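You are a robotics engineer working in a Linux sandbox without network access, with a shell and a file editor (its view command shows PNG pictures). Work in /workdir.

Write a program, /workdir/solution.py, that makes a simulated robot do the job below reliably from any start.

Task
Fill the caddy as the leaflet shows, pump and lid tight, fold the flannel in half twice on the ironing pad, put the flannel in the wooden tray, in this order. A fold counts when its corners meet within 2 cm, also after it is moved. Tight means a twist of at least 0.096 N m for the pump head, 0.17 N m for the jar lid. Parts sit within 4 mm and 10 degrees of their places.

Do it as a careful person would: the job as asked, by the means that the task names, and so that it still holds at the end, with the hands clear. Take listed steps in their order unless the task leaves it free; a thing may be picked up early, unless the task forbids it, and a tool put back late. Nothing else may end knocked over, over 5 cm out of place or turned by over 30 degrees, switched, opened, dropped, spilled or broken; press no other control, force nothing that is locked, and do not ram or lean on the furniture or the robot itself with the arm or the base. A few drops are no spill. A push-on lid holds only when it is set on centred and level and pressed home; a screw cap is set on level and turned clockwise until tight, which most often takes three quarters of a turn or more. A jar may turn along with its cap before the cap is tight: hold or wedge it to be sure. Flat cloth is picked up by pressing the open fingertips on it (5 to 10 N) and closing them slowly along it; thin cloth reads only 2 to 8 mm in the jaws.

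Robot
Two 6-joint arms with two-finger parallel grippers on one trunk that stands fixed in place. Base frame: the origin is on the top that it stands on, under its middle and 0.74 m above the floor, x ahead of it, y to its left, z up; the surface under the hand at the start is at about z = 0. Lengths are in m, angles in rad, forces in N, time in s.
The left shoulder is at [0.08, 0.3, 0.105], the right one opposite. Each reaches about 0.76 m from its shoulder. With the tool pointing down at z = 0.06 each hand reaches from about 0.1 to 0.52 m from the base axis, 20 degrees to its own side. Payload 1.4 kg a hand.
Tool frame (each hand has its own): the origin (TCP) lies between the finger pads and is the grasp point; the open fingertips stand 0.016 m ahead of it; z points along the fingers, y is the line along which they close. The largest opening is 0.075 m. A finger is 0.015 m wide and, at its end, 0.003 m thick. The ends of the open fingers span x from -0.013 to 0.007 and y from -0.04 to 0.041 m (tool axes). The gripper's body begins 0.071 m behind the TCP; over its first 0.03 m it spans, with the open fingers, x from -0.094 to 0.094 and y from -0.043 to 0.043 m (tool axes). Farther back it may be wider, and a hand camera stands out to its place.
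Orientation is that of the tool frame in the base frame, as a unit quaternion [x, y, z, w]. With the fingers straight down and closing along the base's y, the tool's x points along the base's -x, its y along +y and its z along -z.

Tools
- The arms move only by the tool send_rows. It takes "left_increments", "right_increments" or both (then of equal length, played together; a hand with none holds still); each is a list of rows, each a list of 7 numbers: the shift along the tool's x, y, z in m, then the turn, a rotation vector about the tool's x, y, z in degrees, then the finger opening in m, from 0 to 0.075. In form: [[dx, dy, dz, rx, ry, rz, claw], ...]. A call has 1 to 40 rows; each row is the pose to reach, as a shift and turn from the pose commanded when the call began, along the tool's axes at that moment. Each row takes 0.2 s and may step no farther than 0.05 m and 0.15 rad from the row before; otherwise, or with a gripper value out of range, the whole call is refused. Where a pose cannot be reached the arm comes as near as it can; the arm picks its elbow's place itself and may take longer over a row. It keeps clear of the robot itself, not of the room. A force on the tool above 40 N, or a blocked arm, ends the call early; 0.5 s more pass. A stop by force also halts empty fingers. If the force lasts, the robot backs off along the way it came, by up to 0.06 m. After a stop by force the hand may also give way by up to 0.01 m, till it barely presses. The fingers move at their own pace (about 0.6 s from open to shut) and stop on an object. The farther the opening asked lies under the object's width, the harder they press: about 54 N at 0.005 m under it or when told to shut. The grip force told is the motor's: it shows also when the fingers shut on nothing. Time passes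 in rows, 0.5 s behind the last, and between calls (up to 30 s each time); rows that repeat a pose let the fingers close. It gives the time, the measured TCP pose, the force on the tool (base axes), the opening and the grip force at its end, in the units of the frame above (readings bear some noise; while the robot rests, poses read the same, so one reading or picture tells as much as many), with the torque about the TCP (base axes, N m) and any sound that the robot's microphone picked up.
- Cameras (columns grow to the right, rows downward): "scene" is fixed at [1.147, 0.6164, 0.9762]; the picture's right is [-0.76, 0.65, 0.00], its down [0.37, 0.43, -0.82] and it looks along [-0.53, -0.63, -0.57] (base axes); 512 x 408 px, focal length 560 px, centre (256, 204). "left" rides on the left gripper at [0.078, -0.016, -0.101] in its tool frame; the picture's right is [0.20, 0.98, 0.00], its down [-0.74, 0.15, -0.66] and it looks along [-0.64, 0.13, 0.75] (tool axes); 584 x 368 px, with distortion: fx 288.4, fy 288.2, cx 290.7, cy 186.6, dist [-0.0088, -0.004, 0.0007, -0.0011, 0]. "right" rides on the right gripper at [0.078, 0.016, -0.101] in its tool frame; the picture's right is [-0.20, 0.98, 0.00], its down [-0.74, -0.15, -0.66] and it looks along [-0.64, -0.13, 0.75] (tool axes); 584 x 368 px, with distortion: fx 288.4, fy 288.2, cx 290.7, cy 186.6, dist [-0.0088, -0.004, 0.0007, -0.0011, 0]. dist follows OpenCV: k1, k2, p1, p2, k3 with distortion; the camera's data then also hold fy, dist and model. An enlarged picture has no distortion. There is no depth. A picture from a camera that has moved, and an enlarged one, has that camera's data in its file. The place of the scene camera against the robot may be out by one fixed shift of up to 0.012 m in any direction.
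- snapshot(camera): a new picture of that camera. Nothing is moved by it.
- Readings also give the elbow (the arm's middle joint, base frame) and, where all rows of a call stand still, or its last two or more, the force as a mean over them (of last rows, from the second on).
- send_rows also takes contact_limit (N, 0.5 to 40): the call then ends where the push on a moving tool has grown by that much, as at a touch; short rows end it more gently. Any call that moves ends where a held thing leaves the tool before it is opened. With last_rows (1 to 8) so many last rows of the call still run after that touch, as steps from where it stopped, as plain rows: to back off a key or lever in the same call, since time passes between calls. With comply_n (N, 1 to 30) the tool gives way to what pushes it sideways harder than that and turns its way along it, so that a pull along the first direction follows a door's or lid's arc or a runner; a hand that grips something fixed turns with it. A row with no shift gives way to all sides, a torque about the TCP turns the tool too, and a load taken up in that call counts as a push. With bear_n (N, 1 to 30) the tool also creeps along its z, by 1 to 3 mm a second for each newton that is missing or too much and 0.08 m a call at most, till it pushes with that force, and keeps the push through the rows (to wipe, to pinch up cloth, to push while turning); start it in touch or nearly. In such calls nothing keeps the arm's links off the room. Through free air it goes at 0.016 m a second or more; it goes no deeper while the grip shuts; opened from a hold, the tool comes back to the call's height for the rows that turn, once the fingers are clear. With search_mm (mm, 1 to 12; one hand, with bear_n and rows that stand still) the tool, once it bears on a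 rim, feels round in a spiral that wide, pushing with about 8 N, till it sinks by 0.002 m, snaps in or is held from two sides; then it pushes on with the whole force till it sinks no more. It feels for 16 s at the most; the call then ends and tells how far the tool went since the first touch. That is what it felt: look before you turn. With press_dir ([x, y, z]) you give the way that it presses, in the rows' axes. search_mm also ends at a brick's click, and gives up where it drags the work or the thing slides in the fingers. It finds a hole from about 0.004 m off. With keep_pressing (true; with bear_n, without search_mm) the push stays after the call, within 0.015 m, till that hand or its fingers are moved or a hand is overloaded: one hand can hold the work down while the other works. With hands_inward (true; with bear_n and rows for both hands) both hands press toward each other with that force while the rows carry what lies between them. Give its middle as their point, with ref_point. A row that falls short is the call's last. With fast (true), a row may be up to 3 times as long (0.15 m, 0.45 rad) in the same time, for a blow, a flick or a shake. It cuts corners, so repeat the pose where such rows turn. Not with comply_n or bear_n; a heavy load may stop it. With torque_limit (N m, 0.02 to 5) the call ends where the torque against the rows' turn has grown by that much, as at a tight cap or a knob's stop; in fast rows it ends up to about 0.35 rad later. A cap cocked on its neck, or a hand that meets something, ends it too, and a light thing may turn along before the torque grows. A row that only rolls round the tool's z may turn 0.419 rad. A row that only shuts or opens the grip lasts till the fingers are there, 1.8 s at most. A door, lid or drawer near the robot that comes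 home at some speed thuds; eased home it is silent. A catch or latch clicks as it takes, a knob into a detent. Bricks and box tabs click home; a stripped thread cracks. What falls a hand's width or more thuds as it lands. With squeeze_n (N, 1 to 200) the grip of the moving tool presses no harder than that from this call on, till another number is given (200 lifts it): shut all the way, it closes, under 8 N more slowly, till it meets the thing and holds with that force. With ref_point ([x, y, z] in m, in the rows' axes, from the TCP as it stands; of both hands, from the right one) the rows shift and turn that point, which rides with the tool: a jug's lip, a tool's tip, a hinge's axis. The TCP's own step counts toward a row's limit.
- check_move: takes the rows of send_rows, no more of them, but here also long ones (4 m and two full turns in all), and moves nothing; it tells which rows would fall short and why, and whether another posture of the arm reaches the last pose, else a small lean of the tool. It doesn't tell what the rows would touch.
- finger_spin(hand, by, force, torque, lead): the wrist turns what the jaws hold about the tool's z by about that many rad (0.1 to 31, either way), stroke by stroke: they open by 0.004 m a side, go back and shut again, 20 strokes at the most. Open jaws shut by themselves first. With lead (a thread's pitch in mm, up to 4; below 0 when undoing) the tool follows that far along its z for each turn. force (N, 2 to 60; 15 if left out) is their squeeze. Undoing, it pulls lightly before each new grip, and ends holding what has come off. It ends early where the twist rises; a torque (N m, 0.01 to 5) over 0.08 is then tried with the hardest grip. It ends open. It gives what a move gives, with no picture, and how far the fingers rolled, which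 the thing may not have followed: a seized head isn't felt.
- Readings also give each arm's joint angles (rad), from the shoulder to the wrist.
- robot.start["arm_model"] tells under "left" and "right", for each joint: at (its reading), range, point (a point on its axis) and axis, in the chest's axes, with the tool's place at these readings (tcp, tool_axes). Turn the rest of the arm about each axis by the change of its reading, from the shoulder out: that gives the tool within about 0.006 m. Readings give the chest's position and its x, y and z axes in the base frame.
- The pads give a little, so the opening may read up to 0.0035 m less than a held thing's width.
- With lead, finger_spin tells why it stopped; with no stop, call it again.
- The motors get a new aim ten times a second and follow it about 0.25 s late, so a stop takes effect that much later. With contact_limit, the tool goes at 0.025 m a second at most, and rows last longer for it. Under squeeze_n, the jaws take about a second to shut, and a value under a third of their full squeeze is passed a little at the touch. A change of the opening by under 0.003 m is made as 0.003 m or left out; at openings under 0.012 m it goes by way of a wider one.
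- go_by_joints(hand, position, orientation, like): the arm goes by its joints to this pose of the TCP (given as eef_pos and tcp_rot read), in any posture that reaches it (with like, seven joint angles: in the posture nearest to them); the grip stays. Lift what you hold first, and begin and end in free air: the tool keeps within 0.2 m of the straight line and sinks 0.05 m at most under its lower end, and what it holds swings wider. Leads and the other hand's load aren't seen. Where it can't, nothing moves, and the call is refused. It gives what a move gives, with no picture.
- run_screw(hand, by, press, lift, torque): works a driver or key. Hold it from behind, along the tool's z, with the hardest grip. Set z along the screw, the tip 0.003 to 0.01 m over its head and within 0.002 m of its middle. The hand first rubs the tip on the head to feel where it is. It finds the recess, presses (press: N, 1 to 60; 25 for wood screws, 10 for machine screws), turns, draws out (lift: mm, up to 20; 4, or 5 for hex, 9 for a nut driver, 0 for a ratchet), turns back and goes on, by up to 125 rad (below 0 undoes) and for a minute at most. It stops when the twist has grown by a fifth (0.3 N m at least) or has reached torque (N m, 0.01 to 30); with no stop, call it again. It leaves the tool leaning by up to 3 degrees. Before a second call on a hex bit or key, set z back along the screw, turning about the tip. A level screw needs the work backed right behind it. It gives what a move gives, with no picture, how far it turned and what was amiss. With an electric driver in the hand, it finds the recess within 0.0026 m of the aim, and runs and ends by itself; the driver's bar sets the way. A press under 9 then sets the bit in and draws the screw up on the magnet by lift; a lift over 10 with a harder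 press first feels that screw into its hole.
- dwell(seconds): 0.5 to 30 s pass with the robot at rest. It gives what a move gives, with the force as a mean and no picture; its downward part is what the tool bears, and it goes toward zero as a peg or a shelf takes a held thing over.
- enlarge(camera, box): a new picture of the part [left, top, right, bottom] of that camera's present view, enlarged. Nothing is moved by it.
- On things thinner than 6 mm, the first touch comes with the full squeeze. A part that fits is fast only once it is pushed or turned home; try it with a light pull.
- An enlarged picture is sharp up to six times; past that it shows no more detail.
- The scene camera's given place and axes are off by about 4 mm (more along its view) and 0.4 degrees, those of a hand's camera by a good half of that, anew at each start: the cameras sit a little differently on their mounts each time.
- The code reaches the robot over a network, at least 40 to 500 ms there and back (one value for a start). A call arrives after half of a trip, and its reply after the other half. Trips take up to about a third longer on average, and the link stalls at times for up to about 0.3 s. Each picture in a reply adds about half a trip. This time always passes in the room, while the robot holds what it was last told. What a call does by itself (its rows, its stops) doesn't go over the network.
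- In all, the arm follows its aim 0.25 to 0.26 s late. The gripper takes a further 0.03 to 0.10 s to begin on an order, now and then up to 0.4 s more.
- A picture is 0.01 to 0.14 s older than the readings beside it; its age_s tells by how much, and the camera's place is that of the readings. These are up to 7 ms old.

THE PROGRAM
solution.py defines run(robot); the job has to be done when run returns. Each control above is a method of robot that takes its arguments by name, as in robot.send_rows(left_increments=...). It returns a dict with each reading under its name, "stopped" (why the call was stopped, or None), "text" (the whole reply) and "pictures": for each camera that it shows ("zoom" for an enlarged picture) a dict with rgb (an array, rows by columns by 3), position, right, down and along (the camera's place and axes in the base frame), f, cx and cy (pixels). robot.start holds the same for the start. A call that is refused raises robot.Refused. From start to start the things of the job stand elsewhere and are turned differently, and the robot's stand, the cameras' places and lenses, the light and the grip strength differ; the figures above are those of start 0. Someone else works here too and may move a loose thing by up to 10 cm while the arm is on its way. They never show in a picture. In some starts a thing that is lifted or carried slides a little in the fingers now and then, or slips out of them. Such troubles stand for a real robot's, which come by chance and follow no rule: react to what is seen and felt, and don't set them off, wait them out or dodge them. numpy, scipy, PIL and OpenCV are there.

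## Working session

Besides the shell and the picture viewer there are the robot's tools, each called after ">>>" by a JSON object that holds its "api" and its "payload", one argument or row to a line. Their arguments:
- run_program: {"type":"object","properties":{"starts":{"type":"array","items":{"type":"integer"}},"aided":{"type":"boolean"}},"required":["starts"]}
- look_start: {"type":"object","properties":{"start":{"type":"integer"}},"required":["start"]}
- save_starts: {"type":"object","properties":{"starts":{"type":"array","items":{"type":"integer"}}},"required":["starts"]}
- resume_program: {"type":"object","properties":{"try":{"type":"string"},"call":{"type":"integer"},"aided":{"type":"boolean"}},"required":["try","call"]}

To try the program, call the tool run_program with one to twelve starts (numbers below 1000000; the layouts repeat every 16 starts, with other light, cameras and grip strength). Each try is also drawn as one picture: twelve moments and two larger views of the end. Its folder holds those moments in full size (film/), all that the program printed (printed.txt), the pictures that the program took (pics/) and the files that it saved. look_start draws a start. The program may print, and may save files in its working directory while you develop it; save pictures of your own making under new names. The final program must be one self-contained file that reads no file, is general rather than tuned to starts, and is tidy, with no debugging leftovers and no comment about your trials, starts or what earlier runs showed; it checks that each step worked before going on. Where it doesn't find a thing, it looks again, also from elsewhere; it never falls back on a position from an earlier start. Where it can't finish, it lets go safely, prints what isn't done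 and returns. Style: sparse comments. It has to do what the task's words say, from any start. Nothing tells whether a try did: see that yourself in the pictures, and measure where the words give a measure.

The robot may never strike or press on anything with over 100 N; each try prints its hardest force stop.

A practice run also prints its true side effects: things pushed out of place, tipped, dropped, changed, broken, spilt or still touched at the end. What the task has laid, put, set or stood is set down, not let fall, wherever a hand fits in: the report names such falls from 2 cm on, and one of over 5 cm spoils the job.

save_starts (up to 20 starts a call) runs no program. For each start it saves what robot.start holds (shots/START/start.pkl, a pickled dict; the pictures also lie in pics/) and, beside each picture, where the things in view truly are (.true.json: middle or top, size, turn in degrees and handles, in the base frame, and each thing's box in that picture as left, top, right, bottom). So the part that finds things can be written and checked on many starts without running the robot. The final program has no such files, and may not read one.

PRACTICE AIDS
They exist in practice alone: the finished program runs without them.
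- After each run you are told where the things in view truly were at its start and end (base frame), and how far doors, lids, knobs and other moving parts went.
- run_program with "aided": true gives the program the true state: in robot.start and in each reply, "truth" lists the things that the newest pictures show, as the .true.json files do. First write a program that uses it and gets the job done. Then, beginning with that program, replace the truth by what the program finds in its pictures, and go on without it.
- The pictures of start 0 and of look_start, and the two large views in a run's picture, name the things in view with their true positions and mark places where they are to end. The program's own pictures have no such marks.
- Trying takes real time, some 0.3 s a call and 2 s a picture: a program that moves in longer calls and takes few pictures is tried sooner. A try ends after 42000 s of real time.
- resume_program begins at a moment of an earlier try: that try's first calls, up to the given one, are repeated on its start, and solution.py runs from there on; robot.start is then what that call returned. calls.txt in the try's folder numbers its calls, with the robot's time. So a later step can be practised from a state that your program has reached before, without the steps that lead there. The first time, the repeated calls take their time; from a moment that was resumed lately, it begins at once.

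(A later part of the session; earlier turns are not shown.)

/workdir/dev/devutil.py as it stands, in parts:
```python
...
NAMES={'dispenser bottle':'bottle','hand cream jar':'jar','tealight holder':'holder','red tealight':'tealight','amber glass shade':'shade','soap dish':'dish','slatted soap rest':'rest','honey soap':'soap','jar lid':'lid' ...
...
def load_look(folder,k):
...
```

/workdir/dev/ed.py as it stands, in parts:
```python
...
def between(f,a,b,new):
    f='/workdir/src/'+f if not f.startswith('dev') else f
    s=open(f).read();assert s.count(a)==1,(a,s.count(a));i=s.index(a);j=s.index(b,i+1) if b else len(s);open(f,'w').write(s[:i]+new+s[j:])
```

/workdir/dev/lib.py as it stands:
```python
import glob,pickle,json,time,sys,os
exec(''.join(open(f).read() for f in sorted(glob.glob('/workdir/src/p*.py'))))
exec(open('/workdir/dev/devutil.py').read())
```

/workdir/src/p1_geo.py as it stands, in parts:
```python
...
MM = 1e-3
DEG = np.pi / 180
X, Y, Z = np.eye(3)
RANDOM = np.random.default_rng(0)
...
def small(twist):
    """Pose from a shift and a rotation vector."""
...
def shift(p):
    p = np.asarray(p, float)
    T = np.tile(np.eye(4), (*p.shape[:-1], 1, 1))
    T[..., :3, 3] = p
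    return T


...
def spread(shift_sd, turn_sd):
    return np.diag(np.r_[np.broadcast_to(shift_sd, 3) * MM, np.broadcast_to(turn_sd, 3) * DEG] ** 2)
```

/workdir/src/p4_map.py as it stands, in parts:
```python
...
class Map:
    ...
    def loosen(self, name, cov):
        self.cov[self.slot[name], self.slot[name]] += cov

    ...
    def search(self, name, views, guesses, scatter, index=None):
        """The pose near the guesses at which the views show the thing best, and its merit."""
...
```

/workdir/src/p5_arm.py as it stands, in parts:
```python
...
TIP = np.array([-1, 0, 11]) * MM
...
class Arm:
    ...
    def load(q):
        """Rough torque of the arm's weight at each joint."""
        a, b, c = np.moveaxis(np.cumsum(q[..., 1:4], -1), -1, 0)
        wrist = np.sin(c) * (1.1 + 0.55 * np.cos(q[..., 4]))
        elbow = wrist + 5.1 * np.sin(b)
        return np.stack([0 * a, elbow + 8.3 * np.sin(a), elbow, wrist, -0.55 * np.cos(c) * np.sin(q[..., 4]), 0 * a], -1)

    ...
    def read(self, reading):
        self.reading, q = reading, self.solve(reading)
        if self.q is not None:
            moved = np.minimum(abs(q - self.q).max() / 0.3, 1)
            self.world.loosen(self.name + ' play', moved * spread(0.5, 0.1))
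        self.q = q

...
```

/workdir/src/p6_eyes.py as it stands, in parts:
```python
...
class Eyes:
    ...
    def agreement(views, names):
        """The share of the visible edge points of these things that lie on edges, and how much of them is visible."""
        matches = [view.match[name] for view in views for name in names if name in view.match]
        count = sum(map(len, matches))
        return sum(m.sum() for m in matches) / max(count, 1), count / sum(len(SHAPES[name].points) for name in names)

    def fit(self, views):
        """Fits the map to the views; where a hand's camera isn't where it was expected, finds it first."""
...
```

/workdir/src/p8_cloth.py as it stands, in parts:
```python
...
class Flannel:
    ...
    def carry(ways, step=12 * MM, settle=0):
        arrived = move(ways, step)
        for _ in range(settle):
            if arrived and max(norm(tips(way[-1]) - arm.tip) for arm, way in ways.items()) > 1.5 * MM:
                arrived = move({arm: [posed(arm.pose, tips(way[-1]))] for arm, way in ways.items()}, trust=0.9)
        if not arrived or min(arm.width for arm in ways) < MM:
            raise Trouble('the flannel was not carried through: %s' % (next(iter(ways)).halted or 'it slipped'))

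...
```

```bash
cd /workdir && grep -H "MOVED" runs/0{1,2,3}*/log.txt | sed 's/runs.//; s/.log.txt//' | cut -c1-75 | head -50; ls -d runs/0{14,15,16,31,33}* | wc -l; cat dev/h1.py
```

```text
014_start0:[4 7] look#1 cpu 3.8 MOVED ['soap'] hol2 tea2 sha4 dis3 res9 soa
014_start2:[4 9] look#1 cpu 2.8 MOVED ['shade'] sha2 soa7 pad10 fin10 || ja
014_start3:[4 7] look#1 cpu 2.0 MOVED ['tealight'] bot3 hol4 sha4 res9 soa5
015_start0:[23 53] look#3 cpu 7.0 MOVED ['jar', 'tealight', 'shade', 'soap'
015_start2:[11 25] look#2 cpu 2.7 MOVED ['shade'] dis8 soa8 pad7 cad7 lea6 
015_start3:[4 7] look#1 cpu 2.3 MOVED ['tealight'] bot2 jar7 hol4 sha4 dis6
015_start4:[11 25] look#2 cpu 2.7 MOVED ['jar', 'holder'] sha5 dis8 soa8 pa
015_start5:[4 7] look#1 cpu 2.1 MOVED ['tealight'] hol4 tea7 sha6 res10 pad
016_start4:[5 12] look#1 cpu 2.2 MOVED ['dish'] cad9 bot7 lid8 dis6 res10 h
017_start1:[50 82] look#6 cpu 1.6 MOVED ['tealight'] cad6 res9 tea8 jar3 so
017_start3:[5 12] look#1 cpu 2.3 MOVED ['pad'] cad9 bot8 lid8 dis8 res10 ho
017_start4:[5 13] look#1 cpu 2.5 MOVED ['dish'] cad9 bot7 lid9 dis7 res10 h
017_start5:[10 19] look#3 cpu 1.7 MOVED ['tealight'] cad9 dis10 res10 hol2 
018_start4:[5 12] look#1 cpu 2.2 MOVED ['dish'] cad9 bot7 lid8 dis6 res10 h
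018_start5:[10 19] look#3 cpu 1.9 MOVED ['tealight'] cad9 dis10 res10 hol2 
019_start3:[5 12] look#1 cpu 2.6 MOVED ['pad'] cad9 bot8 lid8 dis8 res10 ho
019_start7:[18 41] look#4 cpu 2.7 MOVED ['soap'] cad1 soa9 sha0 pad7 tra4 f
019_start7:[55 99] look#5 cpu 2.3 MOVED ['soap'] soa1 pad9 tra8 fin10 || ca
020_start1:[68 127] look#7 cpu 2.0 MOVED ['tealight'] cad9 bot6 res7 tea7 j
020_start3:[5 13] look#1 cpu 2.8 MOVED ['pad'] cad9 bot8 lid8 dis8 res10 ho
020_start4:[5 13] look#1 cpu 2.6 MOVED ['dish'] cad9 bot7 lid8 dis6 res10 h
020_start5:[70 136] look#7 cpu 2.2 MOVED ['tealight'] bot9 lid8 dis7 res9 h
020_start8:[53 98] look#6 cpu 1.7 MOVED ['tealight'] bot10 res9 hol6 tea8 j
023_start3:[5 12] look#1 cpu 2.6 MOVED ['pad'] cad9 bot8 lid8 dis8 res10 ho
023_start4:[5 12] look#1 cpu 2.3 MOVED ['dish'] cad9 bot7 lid9 dis7 res10 h
023_start7:[17 39] look#4 cpu 2.9 MOVED ['soap'] cad1 soa10 sha2 pad7 tra4 
023_start7:[35 72] look#5 cpu 1.8 MOVED ['soap'] res8 soa4 sha6 pad8 fin10 
024_start3:[5 12] look#1 cpu 2.4 MOVED ['pad'] cad9 bot8 lid8 dis8 res10 ho
024_start4:[6 13] look#2 cpu 2.8 MOVED ['dish'] cad9 bot7 lid8 res10 hol8 t
024_start7:[17 39] look#4 cpu 3.2 MOVED ['soap'] cad4 soa10 sha2 pad9 tra10
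024_start7:[60 118] look#5 cpu 1.6 MOVED ['soap'] soa6 pad9 tra10 fin10 || 
025_start3:[5 12] look#1 cpu 2.4 MOVED ['pad'] cad9 bot8 lid8 dis8 res10 ho
025_start4:[5 12] look#1 cpu 2.6 MOVED ['dish'] cad9 bot7 lid9 dis6 res10 h
026_start1:[56 93] look#6 cpu 2.0 MOVED ['tealight'] cad9 res9 tea7 sha4 pa
026_start3:[5 13] look#1 cpu 2.6 MOVED ['pad'] cad9 bot8 lid8 dis8 res10 ho
026_start5:[18 37] look#4 cpu 2.5 MOVED ['tealight'] cad9 lid2 dis5 res9 ho
026_start5:[62 118] look#6 cpu 2.0 MOVED ['tealight'] cad10 res10 tea8 jar6
027_start3:[77 112] look#6 cpu 3.2 MOVED ['tray'] pad5 tra6 fin10 || cad9 r
027_start4:[5 12] look#1 cpu 2.4 MOVED ['dish'] cad9 bot7 lid8 dis7 res10 h
027_start5:[19 35] look#4 cpu 2.7 MOVED ['tealight'] cad9 lid3 dis5 res9 ho
030_start50:[5 11] look#1 cpu 2.1 MOVED ['dish'] cad10 fla10 pad10 tra7 lea
030_start70:[50 84] look#8 cpu 1.9 MOVED ['tray'] cad8 pad3 lea9 dis4 res9 
030_start79:[15 22] look#4 cpu 1.6 MOVED ['tealight'] fla10 pad3 lid9 res9 
031_start0:[148 256] look#37 cpu 3.2 MOVED ['caddy'] lea7 bot2 pum3 lid7 fi
031_start0:[168 298] look#42 cpu 4.6 MOVED ['caddy'] cad9 lea10 dis4 res3 t
031_start0:[183 330] look#46 cpu 4.3 MOVED ['lid'] cad5 fla10 pad10 lea10 b
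031_start0:[267 493] look#64 cpu 2.5 MOVED ['caddy'] cad8 lea10 bot1 jar4 b
031_start11:[249 341] look#56 cpu 2.5 MOVED ['tealight'] cad7 bot3 lid8 dis
031_start13:[9 21] look#3 cpu 1.9 MOVED ['bottle'] cad9 lea9 bot7 lid8 dis8
031_start2:[150 281] look#37 cpu 3.9 MOVED ['caddy'] cad5 bot2 lid8 dis6 ho
34
exec(open('/workdir/dev/lib.py').read())
import re
def low(R,w,name):
    P=np.vstack([carry(F,np.array(FINGER[0])*MM) for F in R.fingers(R.pose,R.width)]);return carry(inv(w[name]),P)[:,2].min()*1000
for arg in sys.argv[1:]:
  d,name,ks=arg.split(':');base=PARTS[name].base;print(arg)
  for k in eval(ks):
    D=pickle.load(open('runs/%s/look%03d.pkl'%(d,k),'rb'));w,e,R,L,vs,truth=load_look('runs/'+d,k);b=low(R,w,name);e.look(vs)
    T={NAMES.get(n,'pump' if n=='pump head' else n):t for n,t in truth.items()}
    rel=inv(upright(w[base]@seat_of(name)))@w[name]
    s=(shift(np.array(T[base]['centre'])*[1,1,0])@turn(Z,np.radians(T[base]['yaw']-90))@seat_of(name))[:3,3]
    print(k,'map',(rel[:3,3]*1000).round(1),'t%.1f'%(tilt_of(rel)/DEG),'true',((np.array(T[name]['centre'])-s)[:2]*1000).round(),np.array(T[name]['foot_top_z'])*1000,'t',T[name]['tilt'],'map foot %.1f'%(w[name][2,3]*1000),'finger over foot %.1f -> %.1f'%(b,low(R,w,name)),'pitch %.0f'%(180-tilt_of(R.pose)/DEG))
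```

```bash
cd /workdir && cat src/p8_cloth.py src/p9_run.py
```

```text
# ---------------------------------------------------------------- the flannel
# u runs away from the robot and v to its left, both along the cloth's sides.

SIDE = 0.282
SPAN = 0.207
SKEW = 0
DRAG = 0.05


def heading(direction):
    return np.arctan2(direction[1], direction[0])


def at_height(p, z):
    return p * [1, 1, 0] + z * MM * Z


def arc(A, B):
    """Poses that carry a hem over from A to B without dragging the cloth below."""
    shares = np.linspace(0, 1, 7)[1:, None]
    shares = 0.6 * shares + 0.2 * (1 - np.cos(np.pi * shares))
    rise = 0.035 * (np.sin(np.pi * shares) + 1 - abs(2 * shares - 1))
    return posed(A @ small(shares * between(A, B)), tips(A) + shares * (tips(B) - tips(A)) + rise * Z)


class Outline:
    """The flannel's outline in a view, where no arm is in front of it."""

    def __init__(self, view):
        fine = cv2.resize(view.purple, None, fx=2, fy=2, interpolation=cv2.INTER_CUBIC)
        if not view.cloth.any():
            raise Trouble('the flannel is not in sight')
        level = max(0.3 * np.median(view.purple[view.cloth]), 0.05)
        patches = cv2.findContours((fine > level).astype(np.uint8), cv2.RETR_EXTERNAL, cv2.CHAIN_APPROX_NONE)[0]
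        least = max([1000] + [0.15 * cv2.contourArea(patch) for patch in patches])
        patches = [(patch[:, 0] - 0.5) / 2 for patch in patches if cv2.contourArea(patch) > least]
        if not patches:
            raise Trouble('the flannel is not in sight')
        uv = np.array([np.vstack([np.roll(patch, k, 0) for patch in patches]) for k in (0, 6, -6)])
        self.eye, self.open = place_of(view.T), ~view.look_up(view.covered, uv[0])
        self.rays = np.dstack([(uv - view.centre) / view.f, np.ones(uv.shape[:2])]) @ view.T[:3, :3].T

    def points(self, z):
        return self.eye + self.rays * (z * MM - self.eye[2]) / self.rays[..., 2:]

    def extent(self, u, z):
        """The least rectangle round it: its middle, its axis nearest to u, and its sizes along and across that."""
        P = self.points(z)[0, self.open | (self.open.mean() < 0.3)]
        angle = cv2.minAreaRect(P[:, :2].astype(np.float32) / MM)[2] * DEG
        axes = turn(Z, heading(u) + wrap(angle - heading(u), np.pi / 2))[:3, :3]
        P = P @ axes
        return axes @ (P.min(0) + P.max(0)) / 2, axes[:, 0], np.ptp(P, axis=0)[:2]

    def beyond(self, point, outward, low, high, reach=0.035):
        """How far outward of the point the side beside it lies; a side that faces the camera shows its low edge."""
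        P = self.points(low if (self.eye - point) @ outward > 0 else high) - point
        beside = (abs(P[0] @ np.cross(Z, outward)) < 15 * MM) & (abs(P[0] @ outward) < reach)
        beside &= self.open & (abs(unit(P[1] - P[2]) @ outward) < 0.5)
        return np.median(P[0, beside] @ outward) if beside.sum() > 10 else 0

    def corner(self, guess, inward, insets, high, reach=0.035):
        """A corner near the guess, from where its two sides lie at these distances from it."""
        for _ in range(2):
            for a, b, inset in zip(inward, inward[::-1], insets):
                guess = guess - a * self.beyond(guess + inset * MM * b, -a, 23.5, high, reach)
        return at_height(guess, 0)


class Flannel:
    """Folds the flannel toward the robot with both hands, then from left to right, and takes it to the tray."""

    def __init__(self, world, eyes, right, left):
        self.world, self.eyes, self.right, self.left = world, eyes, right, left
        self.u = X

    @property
    def axes(self):
        return self.u, np.cross(Z, self.u)

    def look(self, arm):
        self.eyes.look([self.eyes.hand(arm), self.eyes.around(self.world['pad'], 0.19)])

    def outline(self, *names):
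        corners = [carry(self.world[name], 1.15 * SHAPES[name].points) for name in names]
        view = self.eyes.zoom(np.vstack(corners + [points + 0.04 * Z for points in corners]))
        self.world.aim(view)
        return Outline(view)

    def level(self, arm, p, yaw, room=0.25):
        """Fingertips level at p and closing across the bearing yaw, as upright as the joints allow."""
        poses = posed(aimed(heading(self.u) + yaw * DEG, np.arange(0, 46, 2) * DEG), p)
        rooms = [arm.joints(poses @ shift(side * Y))[1] for side in (-0.03, 0, 0.03)]
        return poses[np.minimum(np.min(rooms, 0), room).argmax()]

    def hover(self, arm, T, width):
        """Looks from over a pose, which tells how the arm errs there."""
        arm.claw, arm.gripping = width, False
        arm.go(arm.within_reach(raised(T, 0.04)[None])[0])
        self.look(arm)

    def pinch(self, arm, T, width, inner, force, least):
        """Presses the open fingertips on the cloth and shuts them; the finger on the inner side keeps its place."""
        def press(rows):
            return arm.send(rows, bear_n=force, press_dir=(-arm.command[2, :3]).tolist(), squeeze_n=40)

        for force in (force, force + 1, force + 3):
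            arm.glide(raised(T, 7 * MM), 8 * MM)
            arm.settle(raised(T, 6 * MM), END, 0.7 * MM, 2)
            press([[0] * 6 + [width]] * 8)
            arm.claw, arm.gripping = 0, True
            for _ in range(5):
                way = inner @ arm.command[:3, :3] / 2
                claws = np.r_[np.arange(arm.width - 8 * MM, 13 * MM, -8 * MM), 0, 0, 0]
                shifts = np.outer(arm.width + 8 * MM - np.maximum(claws - 8 * MM, 6 * MM), way)
                if press(np.c_[shifts, 0 * shifts, claws].tolist()):
                    break
            if arm.width > least * MM:
                return
            arm.jaws(width)
            arm.glide(raised(arm.pose, 0.025))
            arm.command = arm.reading
        raise Trouble('the %s hand gets no hold of the flannel' % arm.name)

    @staticmethod
    def carry(ways, step=12 * MM, settle=0):
        arrived = move(ways, step)
        for _ in range(settle):
            if arrived and max(norm(tips(way[-1]) - arm.tip) for arm, way in ways.items()) > 1.5 * MM:
                arrived = move({arm: [posed(arm.pose, tips(way[-1]))] for arm, way in ways.items()}, trust=0.9)
        if not arrived or min(arm.width for arm in ways) < MM:
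            raise Trouble('the flannel was not carried through: %s' % (next(iter(ways)).halted or 'it slipped'))

    def lift(self, arms, height):
        self.carry({arm: [raised(arm.pose, height)] for arm in arms})
        for arm in arms:
            arm.command = arm.reading

    @staticmethod
    def let_go(arms, width, back):
        for arm in arms:
            arm.claw, arm.gripping = width, False
        play({arm: [arm.pose] * 3 for arm in arms})
        for arm in arms:
            move({arm: [raised(arm.pose @ shift(-away * Z), up) for away, up in ((0.03, 0.003), (back, 0.04))]})

    def stand_clear(self):
        for arm, spot, yaw in ((self.left, (0.19, 0, 0), 0), (self.right, (0.14, -0.04, 0), -40)):
            rest = posed(aimed(yaw * DEG, 0), at_height(arm.foot + spot, 125))
            if norm(arm.tip - tips(rest)) > 0.03:
                arm.go(arm.within_reach(rest[None])[0])

    def far_grips(self):
        """The right hand takes the far side next to its corner, the left hand takes its corner on the diagonal."""
        corners = carry(self.world['flannel'], CORNERS * MM) + 25 * MM * Z
        self.u = unit(np.cross(corners[2] - corners[3], Z))
        u, v = self.axes
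        return (leaned(self.level(self.right, corners[0] + 43 * MM * v - 16 * MM * u, -90, 0.05), -u, 3),
                self.level(self.left, corners[1] - 21.5 * MM * unit(u + v), -45)), corners

    def near_grips(self, middle, held):
        """Where the hands lay the far corners on the near ones; they lean so that the corners flop outward."""
        u, v = self.axes
        spots = [middle + (length + short * MM) * u + aside * MM * v for length, short, aside in zip(held, (0, 5), (SKEW - 91, SKEW + 114))]
        tools = [posed(aimed(heading(u) - yaw * DEG, 0), at_height(p, 42)) for p, yaw in zip(spots, (90, 135))]
        return [leaned(T, T[:3, 1], 40) for T in tools]

    def first_fold(self):
        arms = right, left = self.right, self.left
        widths = 57 * MM, 67 * MM
        for i, arm in enumerate(arms):
            near = self.far_grips()[1][2:].mean(0)
            pull = np.clip(0.225 - near[0], 0.03, 0.07)
            self.hover(arm, self.near_grips(near + pull * self.u, (0.043, 0.035))[i], 0.05)
            self.hover(arm, self.far_grips()[0][i], widths[i])
        grips, (u, v) = self.far_grips()[0], self.axes
        self.world.forget('flannel')
        self.pinch(left, grips[1], widths[1], -unit(u + v), 6, 1.5)
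        self.pinch(right, grips[0], widths[0], -u, 6, 1.5)
        self.lift(arms, 12 * MM)
        slack = SPAN - (left.tip - right.tip) @ v
        taut = {arm: shift(4 * MM * Z + side * slack / 2 * v) @ arm.pose for arm, side in zip(arms, (-1, 1))}
        self.carry({arm: [T, shift(pull * u + 4 * MM * v + 8 * MM * Z) @ T] for arm, T in taut.items()}, settle=1)
        outline = self.outline('pad')
        near = [outline.corner(arm.tip - length * MM * u - side * inset * MM * v, (u, side * v), (22, 22), 27.3, 0.015)
                for arm, length, inset, side in zip(arms, (238.5, 247.5), (38, 35), (1, -1))]
        self.u = unit(np.cross(near[1] - near[0], Z))
        goals = self.near_grips(np.mean(near, 0), [SIDE - (arm.tip - p) @ self.u for arm, p in zip(arms, near)])
        self.carry({arm: [shift(15 * MM * Z - 20 * MM * u) @ arm.pose] for arm in arms})
        self.carry({arm: arc(arm.pose, goal) for arm, goal in zip(arms, goals)}, 15 * MM, 2)
        self.let_go(arms, 0.03, 0.036)

    def second_fold(self, outline, middle, size):
        arm, (u, v) = self.right, self.axes
        ends = [outline.corner(middle - size[0] / 2 * u - side * size[1] / 2 * v, (u, side * v), insets, 32.5)
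                for side, insets in ((1, (22, 25)), (-1, (45, 50)))]
        self.u = unit(np.cross(ends[1] - ends[0], Z))
        u, v = self.axes

        def landing(end, held):
            return leaned(posed(aimed(heading(u), 0), at_height(end + 0.05 * u - (held - 4 * MM) * v, 50)), -v, 45)

        self.hover(arm, landing(ends[1] - 0.03 * v, 0.055), 0.05)
        grip = leaned(self.level(arm, at_height(ends[0] + 0.05 * u + 0.022 * v, 31), 0), v, 6)
        self.hover(arm, grip, OPEN)
        self.pinch(arm, grip, OPEN, v, 8, 5)
        self.lift([arm], 12 * MM)
        self.carry({arm: [shift(0.01 * Z - DRAG * v) @ arm.pose]})
        outline = self.outline('pad')
        end = outline.corner(ends[1] + ((arm.tip - ends[1]) @ v + 0.232) * v - 0.015 * u, (u, -v), (45, 50), 32)
        goal = landing(end, SIDE - (end - arm.tip) @ v)
        self.carry({arm: [shift(15 * MM * Z + 20 * MM * v) @ arm.pose]})
        self.carry({arm: arc(arm.pose, goal)}, 15 * MM, 2)
        self.let_go([arm], 0.03, 0.07)

    def to_tray(self, outline):
        """Lifts the stack by its open end, where all layers are held, and trails it down into the tray."""
        arm, (u, v) = self.left, self.axes
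        end = outline.corner(outline.extent(u, 39)[0] - 0.072 * (u - v), (u, -v), (40, 40), 45)
        grip = leaned(posed(aimed(heading(u), 0), at_height(end + 0.04 * u - 25 * MM * v, 40)), -v, 28)
        self.hover(arm, grip, 0.07)
        self.pinch(arm, grip, 0.07, -v, 8, 6.5)
        self.carry({arm: [shift(0.03 * Z + 0.015 * v) @ arm.pose]})
        arm.command = arm.reading
        tray = self.world['tray']
        self.u = turn(Z, heading(u) + wrap(yaw_of(tray) - heading(u), np.pi / 2))[:3, 0]

        def over_tray(along, z, lean):
            p = at_height(place_of(tray) - 0.03 * self.u + along * MM * self.axes[1], z)
            return leaned(posed(aimed(heading(self.u), 0), p), -self.axes[1], lean)

        up = posed(leaned(arm.pose, -v, 15), at_height(arm.tip + 0.08 * v, 150))
        self.carry({arm: [up, over_tray(-45, 160, 35)]}, 18 * MM)
        self.carry({arm: [over_tray(*key) for key in ((-45, 120, 35), (-10, 80, 35), (22, 45, 27), (35, 22, 20))]}, 11 * MM)
        self.let_go([arm], 0.05, 0.05)

    def finish(self):
        """Does whichever step the flannel's outline calls for, till it lies folded in the tray."""
        world = self.world
        for _ in range(6):
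            self.stand_clear()
            self.eyes.look([self.eyes.hand(self.right), self.eyes.scene()])
            outline = self.outline('pad', 'tray')
            middle = outline.extent(self.u, 25)[0]
            place = min(('pad', 'tray'), key=lambda name: norm(place_of(world[name]) - middle))
            outline = self.outline(place)
            middle, self.u, size = outline.extent(self.u, 30 if place == 'pad' else 25)
            if place == 'tray':
                return
            elif size.min() > 0.22:
                self.first_fold()
            elif size.max() > 0.22:
                self.second_fold(outline, middle, size)
            else:
                self.to_tray(outline)
        raise Trouble('the flannel is not in the tray')


def run(robot):
    world = Map()
    eyes = Eyes(robot, world)
    right, left = Arm(robot, 'right', world), Arm(robot, 'left', world)
    caddy = Caddy(world, eyes, right)
    caddy.survey()
    for name in PARTS:
        if name not in ('pump', 'lid'):
            caddy.install(name)
    Flannel(world, eyes, right, left).finish()
```

```bash
cd /workdir && cat > dev/d1.py <<'EOF'
exec(open('/workdir/dev/lib.py').read())
import os
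for d in sorted(glob.glob('runs/0*')):
    if len(sys.argv)>1 and not any(a in d for a in sys.argv[1:]): continue
    prev=None;out=[]
    for f in sorted(glob.glob(d+'/look*.pkl')):
        try: D=pickle.load(open(f,'rb'))
        except Exception: continue
        T={n:np.r_[t.get('centre',t.get('top'))[:2],t.get('yaw',0)] for n,t in D['truth'].items()};held=[a.get('held') for a in D['state']['arms'].values()]
        if prev:
            for n in T:
                s=NAMES.get(n,n.split()[0])
                if n in prev and norm(T[n][:2]-prev[n][:2])>.012 and s not in held+ph and s!='flannel':
                    out.append('%s@%s%s y%.0f'%(s,f[-7:-4],((T[n]-prev[n])[:2]*1000).round().astype(int),T[n][2]-prev[n][2]))
        prev=T;ph=held
    if out: print(d[5:],' '.join(out)[:200])
EOF
python dev/d1.py; ls -d runs/0*start* | wc -l
```

```text
009_start3 bottle@025[-12  -9] y-1 caddy@025[-11 -12] y0 bottle@026[-61 -43] y-21 caddy@026[-49 -30] y1 bottle@028[-59  -8] y190 jar@039[  7 -11] y-37 caddy@039[  3 -13] y-1
024_start0 pad@005[-15   0] y0
027_start3 tray@006[-33 -82] y29
030_start70 pad@008[ 0 52] y0 tray@008[ 4 24] y-3
031_start0 bottle@035[ -6 -25] y-7 caddy@035[  9 -20] y0 bottle@036[15  6] y-5 bottle@040[  2 -25] y4 caddy@040[  6 -24] y-1
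031_start1 bottle@027[  2 -19] y-4 caddy@027[  5 -20] y0
031_start11 tealight@056[-20 -56] y-4
031_start13 bottle@003[ 26 -88] y-2
031_start2 bottle@035[ -3 -24] y-6 caddy@035[  2 -23] y-1 bottle@040[33 39] y-104 jar@040[15 -1] y1 rest@040[31  0] y3 caddy@040[57 58] y-1 block@040[23 -5] y-17 jar@078[  7 -13] y-4 rest@078[15  8] y-3 caddy@07
031_start3 bottle@036[  1 -31] y-3 caddy@036[ 15 -27] y1 bottle@037[14  9] y14 bottle@063[  1 -13] y-1 jar@063[  2 -13] y-9 pump@063[  1 -13] y-2 caddy@063[  4 -12] y-2 bottle@068[ -4 -17] y-1 jar@068[ -3 -19] y
033_start0 pump@032[13  0] y215 pump@035[-9 -8] y-145 pump@044[-9 -8] y-145
033_start10 pump@030[12  0] y215 pump@033[-11  -6] y-145 pump@039[12  0] y215 pump@042[-11  -6] y-145
033_start2 pump@036[13  0] y211 pump@039[-11  -7] y-150 pump@045[13  0] y210 pump@048[-12  -5] y-149
202
```

```bash
cd /workdir && cat dev/lib.py | head -8; sed -n '/> install dish/,$p' runs/031_start6/log.txt | grep -E "look#|LOW|squeeze|> rel|< plan" | sed -E 's/cpu [0-9.]+//; s/ERR.*(dish\[[^]]*\]).*(caddy\[[^]]*\]).*/\1 \2/; s/(bot|lid|res|hol|tea|jar|soa|blo|sha|pum|fla|pad|lea|tra)[0-9]+ //g' | cut -c1-150 | head -34; sed -n 1,123p src/p3_view.py
```

```text
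import glob,pickle,json,time,sys,os
exec(''.join(open(f).read() for f in sorted(glob.glob('/workdir/src/p*.py'))))
exec(open('/workdir/dev/devutil.py').read())
[118 160] < plan Grip(m9.3 pitch45 yaw-86 side0 way[0. 0. 1.]) [ 0.3697 -0.5644 -0.    ] 
[121 166] look#26   dis7 fin10 || cad9 dis8 dish[-4 -4  0] caddy[-4 -4  0]
[124 169] look#27   dis7 fin10 || dis8 dish[-4 -4  0] caddy[-4 -4  0]
[126 173]    send_rows 2 {'squeeze_n': 35} r p[ 503.7 -708.1   40.9] F[-2.7  1.4 -0.8] M[-0.03 -0.06  0.  ] w54.5 g32  
[130 179] look#28   cad2 dis6 || cad9 dis9 dish[-5 -4 -1] caddy[-4 -4  0]
[133 181] look#29   cad1 dis5 || cad9 dis8 dish[-6 -4  0] caddy[-4 -4  0]
[137 186] look#30   cad1 dis6 || cad10 dis7 dish[-5 -3  0] caddy[-4 -4  0]
[141 188] look#31   cad10 dis7 || cad9 dis8 dish[-5 -3 -1] caddy[-4 -4  0]
[141 188] @ LOW dish fun1 off0.0 OK [-0.2 -1.5  0.3] tilt0.5 9s [230,-615]90
[141 188] > release dish
[145 192] look#32   dis6 fin10 || cad9 dis8 dish[-4 -5  0] caddy[-4 -5  0]
[145 192] < plan Grip(m3.2 pitch0 yaw-27 side0 way[0. 0. 1.]) None 
[148 197] look#33  MOVED ['block'] cad10 dis6 fin10 || cad9 dis8 dish[-4 -5  0] caddy[-4 -5  0]
[148 197] < plan Grip(m4.9 pitch45 yaw-45 side0 way[0. 0. 1.]) [ 0.3768 -0.5668 -0.    ] 
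[151 204] look#34   cad10 dis6 fin10 || cad9 dis9 dish[-4 -5  0] caddy[-4 -5  0]
[154 206] look#35   cad10 dis6 fin9 || cad10 dis9 dish[-4 -5  0] caddy[-4 -5  0]
[156 210]    send_rows 2 {'squeeze_n': 35} r p[ 364.4 -568.3   42.3] F[-1.7 -0.4  3.6] M[0.14 0.12 0.01] w54.3 g34  
[160 216] look#36   cad10 dis7 || cad9 dis3 dish[6 4 0] caddy[-4 -5  0]
[163 220] look#37   dis7 || cad8 dis3 dish[7 5 0] caddy[-4 -5  0]
[168 228] look#38  MOVED ['block'] dis5 || cad9 dis3 dish[ 5  3 -1] caddy[-4 -5  0]
[172 233] look#39   dis6 || cad9 dis3 dish[5 4 0] caddy[-4 -5  0]
[172 233] @ LOW dish fun1 off0.0 OK [-0.6  0.4  1.6] tilt0.1 16s [230,-615]90
[172 233] > release dish
[176 236] look#40   dis6 fin8 || cad9 dis5 dish[3 2 0] caddy[-3 -5  0]
[176 236] < plan Grip(m11.6 pitch0 yaw44 side0 way[0. 0. 1.]) None 
[179 244] look#41  MOVED ['shade'] cad7 dis6 fin10 || cad9 dis5 dish[3 2 0] caddy[-3 -5  0]
[179 244] < plan Grip(m11.7 pitch0 yaw44 side0 way[0. 0. 1.]) None 
[182 248] look#42   cad4 dis5 fin10 || cad9 dis5 dish[3 2 0] caddy[-3 -5  0]
[185 250] look#43   cad5 dis5 fin10 || cad8 dis5 dish[3 2 0] caddy[-3 -5  0]
[187 254]    send_rows 2 {'squeeze_n': 35} r p[ 378.2 -576.5   28.5] F[ 0.5 -0.5  0.1] M[ 0.02  0.09 -0.01] w54.7 g31  
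[191 259] look#44   cad9 dis5 || cad9 dis7 dish[ 6 -5 -1] caddy[-3 -5  0]
[194 262] look#45   cad8 dis6 || cad9 dis2 dish[ 5 -5  0] caddy[-3 -5  0]
[199 268] look#46   cad9 dis6 || cad9 dis6 dish[ 4 -5  1] caddy[-3 -5  0]
[204 275] look#47   cad8 dis6 || cad9 dis2 dish[ 4 -5  0] caddy[-3 -5  0]
# ---------------------------------------------------------------- pictures

def lens_pose(picture):
    axes = np.c_[picture['right'], picture['down'], picture['along']]
    return frame(Rotation.from_matrix(axes), picture['position'])


class View:
    """One picture; its pose T is set by the map."""

    def __init__(self, picture, camera):
        self.camera, self.rgb, self.T = camera, picture['rgb'], lens_pose(picture)
        self.f = np.array([picture['f'], picture.get('fy', picture['f'])])
        self.centre = np.array([picture['cx'], picture['cy']]) - 0.5
        self.dist = np.array(picture.get('dist', np.zeros(5)), float)
        self.image = cv2.GaussianBlur(np.log(self.rgb.astype(np.float32) + 40), (0, 0), 0.7)
        self.size = np.array(self.rgb.shape[1::-1])
        self.mask = self.covered = np.zeros(self.rgb.shape[:2], bool)
        self.ridges, self.tint = {}, np.zeros(3)

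    @cached_property
    def purple(self):
        return np.minimum(self.image[..., 0], self.image[..., 2]) - self.image[..., 1]

    @cached_property
    def cloth(self):
        """The pixels on and next to the flannel."""
        patch = cv2.morphologyEx((self.purple > 0.07).astype(np.uint8), cv2.MORPH_OPEN, np.ones((3, 3)))
        return cv2.dilate(patch, np.ones((7, 7))) > 0

    def pixels(self, P):
        """Pixels of points in the camera's own frame."""
        x = P[..., :2] / np.maximum(P[..., 2:], 1e-3)
        if self.dist.any():
            k1, k2, p1, p2 = self.dist[:4]
            u, v = x[..., :1], x[..., 1:]
            r = np.minimum(u * u + v * v, 3)
            skew = np.concatenate([2 * p1 * u * v + p2 * (r + 2 * u * u), p1 * (r + 2 * v * v) + 2 * p2 * u * v], -1)
            x = x * (1 + k1 * r + k2 * r * r) + skew * (r < 3)
        return x * self.f + self.centre

    def project(self, P):
        return self.pixels(carry(inv(self.T), P))

    def shows(self, uv):
        return ((uv > 3) & (uv < self.size - 4)).all(-1) & ~self.look_up(self.mask, uv)

    def look_up(self, layer, uv):
        u, v = np.moveaxis(np.clip(np.round(uv), 0, self.size - 1).astype(int), -1, 0)
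        return layer[v, u]

    def cover(self, pieces, margin):
        """The pixels that convex pieces, grown by a margin, take up."""
        covered = np.zeros(self.mask.shape, np.uint8)
        for corners in pieces:
            P = carry(inv(self.T), corners)
            if P[:, 2].min() > 0.02:
                hull = cv2.convexHull(np.round(self.pixels(P)).astype(np.int32))
                cv2.fillConvexPoly(covered, hull, 1)
                cv2.polylines(covered, [hull], True, 1, max(1, int(3 + 2 * margin * self.f[0] / P[:, 2].max())))
        return covered > 0

    def find_edges(self, uv, normal, span):
        """Offset along each normal to the likeliest edge within span pixels, and its strength."""
        offsets = np.arange(-2 * span - 2, 2 * span + 3) / 2
        across = uv[:, None] + normal[:, None] * offsets[:, None]
        along = normal[:, None, ::-1] * [1.2, -1.2]
        profile = sum(cv2.remap(self.image, (across + k * along).astype(np.float32), None, cv2.INTER_LINEAR,
                                borderMode=cv2.BORDER_REPLICATE) for k in (-1, 0, 1)) / 3
        slope = norm(profile[:, 2:] - profile[:, :-2], axis=-1)
        left, middle, right, offsets = slope[:, :-2], slope[:, 1:-1], slope[:, 2:], offsets[2:-2]
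        merit = (middle >= left) * (middle > right) * np.sqrt(middle) * np.exp(-(offsets / span) ** 2)
        best = np.arange(len(uv)), merit.argmax(1)
        a, b, c = left[best], middle[best], right[best]
        offset = offsets[best[1]] + np.clip(0.25 * (a - c) / np.minimum(a - 2 * b + c, -1e-6), -0.5, 0.5)
        return offset, (merit[best] > 0) * np.clip((b - 0.015) / 0.06, 0, 1)

    def ridge(self, blur):
        """Per pixel and direction: how much there is an edge near it that runs that way."""
        if blur not in self.ridges:
            gx, gy = (cv2.Sobel(self.image, -1, *order) / 8 for order in ((1, 0), (0, 1)))
            slopes = np.stack([norm(gy * np.cos(a) - gx * np.sin(a), axis=2) for a in np.arange(8) * np.pi / 8], -1)
            sharp = np.clip(slopes - np.roll(slopes, 4, -1), 0, None).astype(np.float32)
            sharp = cv2.dilate(sharp / (sharp + 0.03), np.ones((2 * blur - 1,) * 2, np.uint8))
            self.ridges[blur] = cv2.GaussianBlur(sharp, (0, 0), 0.8 * blur)
        return self.ridges[blur]

    def likeness(self, colour, uv):
        gap = self.look_up(self.image, uv) - colour - self.tint
        light = gap.mean(-1, keepdims=True)
        return np.exp(-0.5 * ((light[..., 0] / 0.35) ** 2 + (norm(gap - light, axis=-1) / 0.13) ** 2))

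    def average(self, values, uv, weights):
        shown = weights * self.shows(uv)
        return (values * shown).sum(-1) / (0.6 * shown.sum(-1) + 0.4 * weights.sum(-1) + 1e-9)

    def colour_evidence(self, shape, T):
        """Whether the shape's colour shows at each of the poses T (in the camera's frame), and not all round it."""
        uv = self.pixels(carry(T, shape.patches))
        angles = np.arange(10) * np.pi / 5
        halo = self.pixels(carry(T, shape.middle[None]) + 1.1 * shape.size * np.c_[np.cos(angles), np.sin(angles), 0 * angles])
        inside = self.average(2 * self.likeness(shape.colour, uv) - 0.6, uv, np.ones(uv.shape[:-1]))
        return inside - 0.7 * (self.shows(halo) * self.likeness(shape.colour, halo)).mean(-1)

    def edge_evidence(self, shape, T, blur, index):
        eyes = place_of(inv(T))
        P, facing = shape.outline(eyes, index), shape.facing(eyes)[:, index]
        uv = self.pixels(carry(T, P))
        run = self.pixels(carry(T, P + shape.tangents[index] * MM)) - uv
        way = np.round(np.arctan2(run[..., 1], run[..., 0]) * 8 / np.pi).astype(int) % 8
        edge = np.take_along_axis(self.look_up(self.ridge(blur), uv), way[..., None], -1)[..., 0]
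        return self.average(2 * edge - 0.6, uv, facing)


def anneal(rate, guesses, step, blurs=(4, 4, 3, 3, 2, 2, 1, 1, 1)):
    """Random search for the best guess, on ever sharper edges and in ever smaller steps."""
    for i, blur in enumerate(blurs):
        best = guesses[np.argsort(-rate(guesses, blur))[:int(8 + 90 * 0.55 ** i)]]
        guesses = np.vstack([best, step(best[np.arange(300) % len(best)], 0.7 ** i)])
    merit = rate(guesses, blurs[-1])
    return guesses[merit.argmax()], merit.max()
```

```bash
cd /workdir && python - <<'EOF'
import cv2,numpy as np
ims=[cv2.imread('runs/031_start6/look%03d.jpg'%k) for k in (35,36,39,45)]
cv2.imwrite('dev/a.png',cv2.resize(np.vstack([np.hstack(ims[:2]),np.hstack(ims[2:])]),None,fx=.68,fy=.68,interpolation=cv2.INTER_AREA))
EOF
```

```text
(no output)
```

View /workdir/dev/a.png

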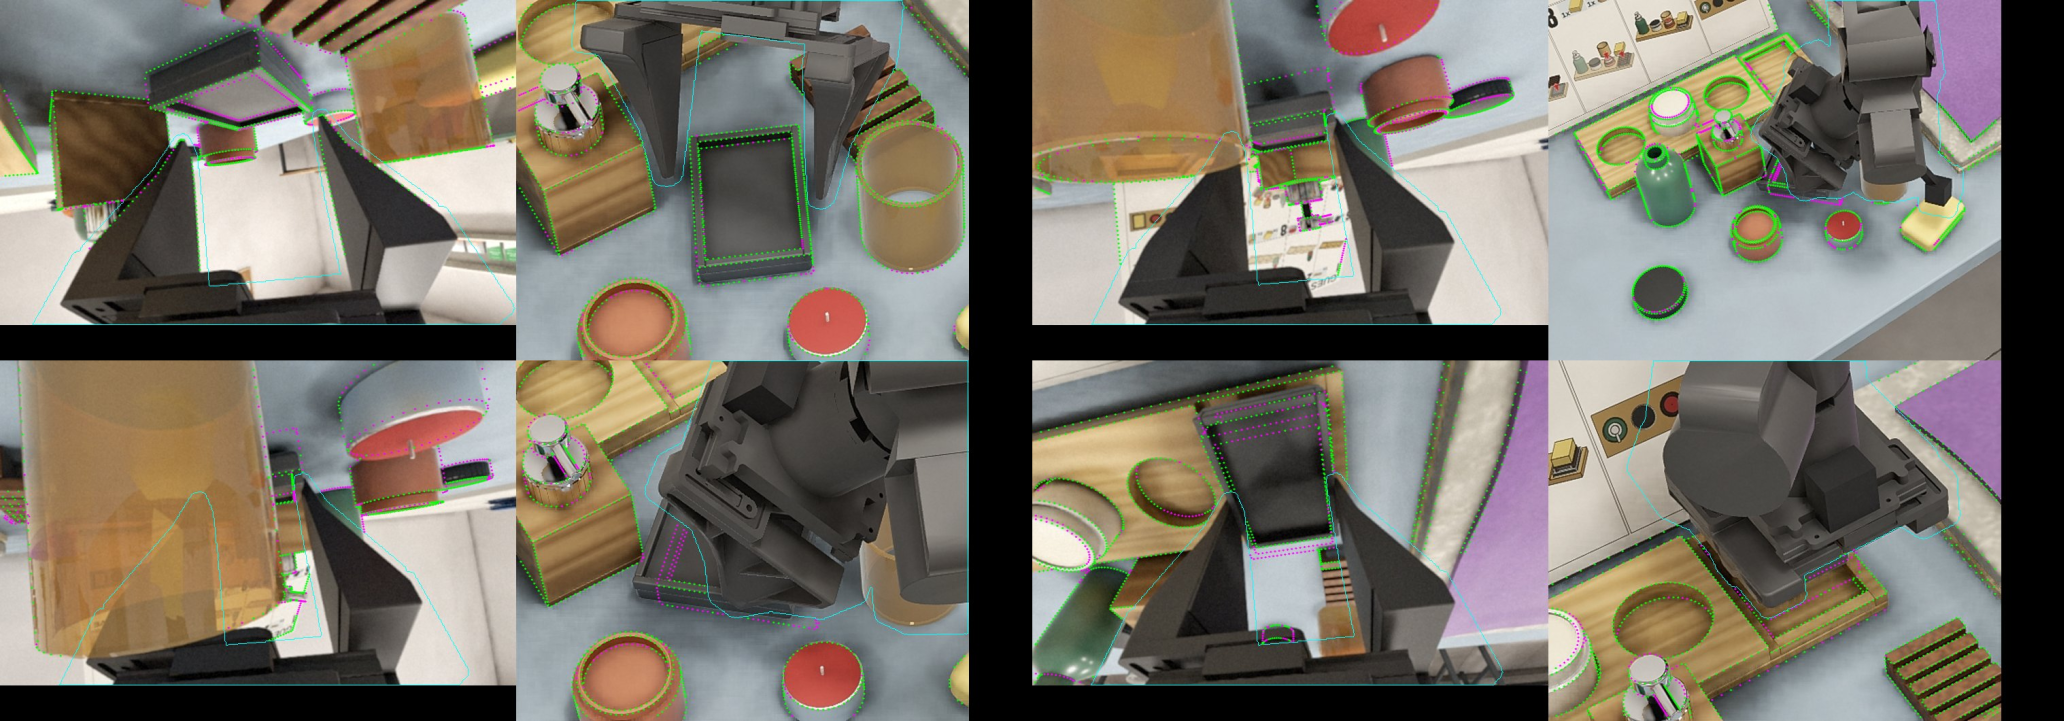

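```bash
cd /workdir && cat > dev/h2.py <<'EOF'
exec(open('/workdir/dev/lib.py').read())
def err(w,name,truth,T):
    t={NAMES.get(n,'pump' if n=='pump head' else n):t for n,t in truth.items()};c=t['caddy']['centre']
    off=carry(w['caddy'],.009*Z[None])[0]-c
    if name=='pump': return np.r_[0,0,(T[2,3]+.04-t[name]['foot_top_z'][1])*1000]
    return (carry(T,t[name]['size'][2]/2*Z[None])[0]-t[name]['centre']-off)*1000
for d in sys.argv[1:]:
    last=None
    for f in sorted(glob.glob('runs/%s/look*.pkl'%d)):
        k=int(f[-7:-4]);D=pickle.load(open(f,'rb'));name=D['state']['arms']['right']['held']
        run=run+1 if name==last else 0 if True else 0;last=name
        if not name or run>1: continue
        w,e,R,L,vs,truth=load_look('runs/'+d,k);w.loosen(name,spread(.7,1));e.fit(vs);share,seen=e.agreement(vs,[name])
        here=w.search(name,vs,w[name][None],np.zeros(6))[1];grip=w['right']@shift(TIP)
        guesses=grip@small(RANDOM.normal(size=(1500,6))*np.r_[np.array([7,.5,7])*MM,np.array([1.5,8,1.5])*DEG])@inv(grip)@w[name]
        T,merit=w.search(name,vs,guesses,np.r_[[1.5*MM]*3,[2*DEG]*3]);dd=between(w[name],T)
        print(d,k,name,'share %.2f seen %.2f here %.2f gain %.2f'%(share,seen,here,merit-here),'moved %.1f %.0f'%(norm(dd[:3])*1000,norm(dd[3:])/DEG),'err %.1f -> %.1f'%(norm(err(w,name,truth,w[name])),norm(err(w,name,truth,T))),flush=True)
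EOF
sed -i 's/    last=None/    last=None;run=0/' dev/h2.py; (python dev/h2.py 031_start6 031_start8 031_start9 > dev/o1.txt &  python dev/h2.py 031_start10 031_start11 031_start13 033_start9 033_start2 > dev/o2.txt; wait); cat dev/o1.txt dev/o2.txt | sed 's/031_start//; s/share //' | awk '{print}' | cut -c1-110
```

```text
6 5 jar 0.69 seen 0.58 here 1.20 gain -0.07 moved 18.0 20 err 1.2 -> 18.0
6 6 jar 0.42 seen 0.62 here 0.65 gain 0.88 moved 10.0 2 err 7.0 -> 3.2
6 28 dish 0.72 seen 0.95 here 0.98 gain 0.25 moved 10.4 178 err 0.8 -> 10.9
6 29 dish 0.65 seen 0.94 here 1.08 gain 0.10 moved 10.4 179 err 1.4 -> 10.5
6 36 dish 0.57 seen 0.58 here 0.13 gain 0.48 moved 19.6 6 err 13.5 -> 15.1
6 37 dish 0.48 seen 0.36 here -0.18 gain 0.68 moved 13.9 11 err 14.4 -> 2.2
6 44 dish 0.53 seen 0.66 here 0.45 gain 0.31 moved 17.0 4 err 9.4 -> 17.6
6 45 dish 0.52 seen 0.70 here 0.40 gain 0.67 moved 15.5 5 err 8.5 -> 18.2
8 5 jar 0.68 seen 0.47 here 1.02 gain -0.06 moved 21.9 16 err 0.8 -> 23.2
8 6 jar 0.67 seen 0.48 here 1.02 gain -0.16 moved 16.7 18 err 1.4 -> 18.6
8 22 dish 0.63 seen 0.39 here 1.25 gain 0.13 moved 0.7 1 err 1.0 -> 1.3
8 23 dish 0.68 seen 0.38 here 1.20 gain 0.10 moved 1.0 3 err 0.9 -> 0.7
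9 5 bottle 0.82 seen 0.54 here 1.29 gain 0.06 moved 0.5 2 err 1.5 -> 2.7
9 6 bottle 0.85 seen 0.55 here 1.31 gain 0.05 moved 0.4 3 err 1.0 -> 1.6
9 21 holder 0.71 seen 0.44 here 0.79 gain -0.00 moved 11.5 13 err 1.1 -> 14.1
9 22 holder 0.69 seen 0.46 here 0.84 gain -0.12 moved 10.5 15 err 1.2 -> 12.7
9 36 tealight 0.87 seen 0.44 here 0.06 gain 0.21 moved 21.9 6 err 0.4 -> 21.5
9 37 tealight 0.89 seen 0.44 here 0.10 gain 0.35 moved 21.1 14 err 0.7 -> 22.8
10 5 jar 0.71 seen 0.53 here 1.12 gain -0.14 moved 23.0 16 err 0.5 -> 23.1
10 6 jar 0.68 seen 0.54 here 1.15 gain 0.09 moved 9.4 7 err 0.7 -> 8.6
10 23 dish 0.67 seen 0.38 here 1.30 gain 0.11 moved 0.7 2 err 1.7 -> 1.9
10 24 dish 0.82 seen 0.38 here 1.22 gain 0.21 moved 1.3 1 err 2.3 -> 1.6
10 32 dish 0.69 seen 0.80 here 1.08 gain 0.01 moved 15.4 2 err 1.0 -> 15.9
10 33 dish 0.68 seen 0.80 here 0.87 gain 0.16 moved 17.2 180 err 1.0 -> 16.5
10 53 rest 0.90 seen 0.78 here 0.40 gain 0.05 moved 17.3 2 err 0.4 -> 17.7
10 54 rest 0.92 seen 0.80 here 0.46 gain 0.02 moved 1.1 6 err 0.2 -> 1.5
10 68 soap 0.90 seen 0.27 here 0.39 gain 0.35 moved 8.8 6 err 0.9 -> 7.4
10 69 soap 0.91 seen 0.27 here 0.56 gain 0.48 moved 5.1 7 err 0.7 -> 4.7
10 75 holder 0.75 seen 0.66 here 1.48 gain -0.08 moved 6.0 2 err 2.5 -> 3.2
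10 76 holder 0.78 seen 0.69 here 1.53 gain 0.01 moved 2.2 1 err 3.0 -> 1.2
11 5 bottle 0.79 seen 0.46 here 0.98 gain 0.02 moved 0.9 1 err 1.9 -> 0.7
11 6 bottle 0.79 seen 0.48 here 1.07 gain -0.08 moved 7.3 7 err 1.9 -> 12.4
11 41 holder 0.88 seen 0.49 here 0.83 gain 0.29 moved 13.4 9 err 0.4 -> 14.9
11 42 holder 0.82 seen 0.45 here 0.82 gain 0.29 moved 16.2 7 err 1.0 -> 16.7
11 59 tealight 1.00 seen 0.44 here 0.17 gain 0.18 moved 16.6 28 err 0.5 -> 12.5
11 60 tealight 1.00 seen 0.44 here 0.17 gain 0.04 moved 22.9 10 err 1.1 -> 24.3
13 6 bottle 0.77 seen 0.65 here 1.63 gain 0.17 moved 0.4 1 err 0.4 -> 0.6
13 7 bottle 0.84 seen 0.64 here 1.65 gain 0.07 moved 0.5 2 err 0.6 -> 0.6
13 25 holder 0.76 seen 0.61 here 1.43 gain -0.32 moved 9.1 4 err 1.1 -> 9.7
13 26 holder 0.81 seen 0.65 here 1.43 gain 0.02 moved 1.2 2 err 0.7 -> 1.1
13 42 tealight 0.92 seen 0.70 here 0.47 gain 0.18 moved 0.7 3 err 1.4 -> 1.7
13 43 tealight 0.85 seen 0.60 here 0.61 gain 0.10 moved 1.0 5 err 1.1 -> 0.5
033_start9 5 jar 0.74 seen 0.38 here 0.70 gain -0.14 moved 23.9 9 err 2.0 -> 26.4
033_start9 6 jar 0.76 seen 0.39 here 0.74 gain 0.02 moved 1.7 3 err 1.7 -> 2.9
033_start9 14 lid 0.90 seen 0.28 here 0.59 gain 0.14 moved 9.9 13 err 1.0 -> 11.1
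033_start9 15 lid 0.93 seen 0.29 here 0.65 gain 0.32 moved 8.0 12 err 1.7 -> 10.2
033_start2 5 bottle 0.78 seen 0.65 here 1.57 gain -0.00 moved 1.2 1 err 0.7 -> 1.0
033_start2 6 bottle 0.83 seen 0.66 here 1.65 gain 0.02 moved 0.4 1 err 0.7 -> 0.7
033_start2 22 pump 0.91 seen 0.47 here 0.62 gain 0.00 moved 5.0 7 err 1.6 -> 1.3
033_start2 23 pump 0.89 seen 0.46 here 0.69 gain -0.27 moved 17.9 180 err 0.7 -> 7.4
```

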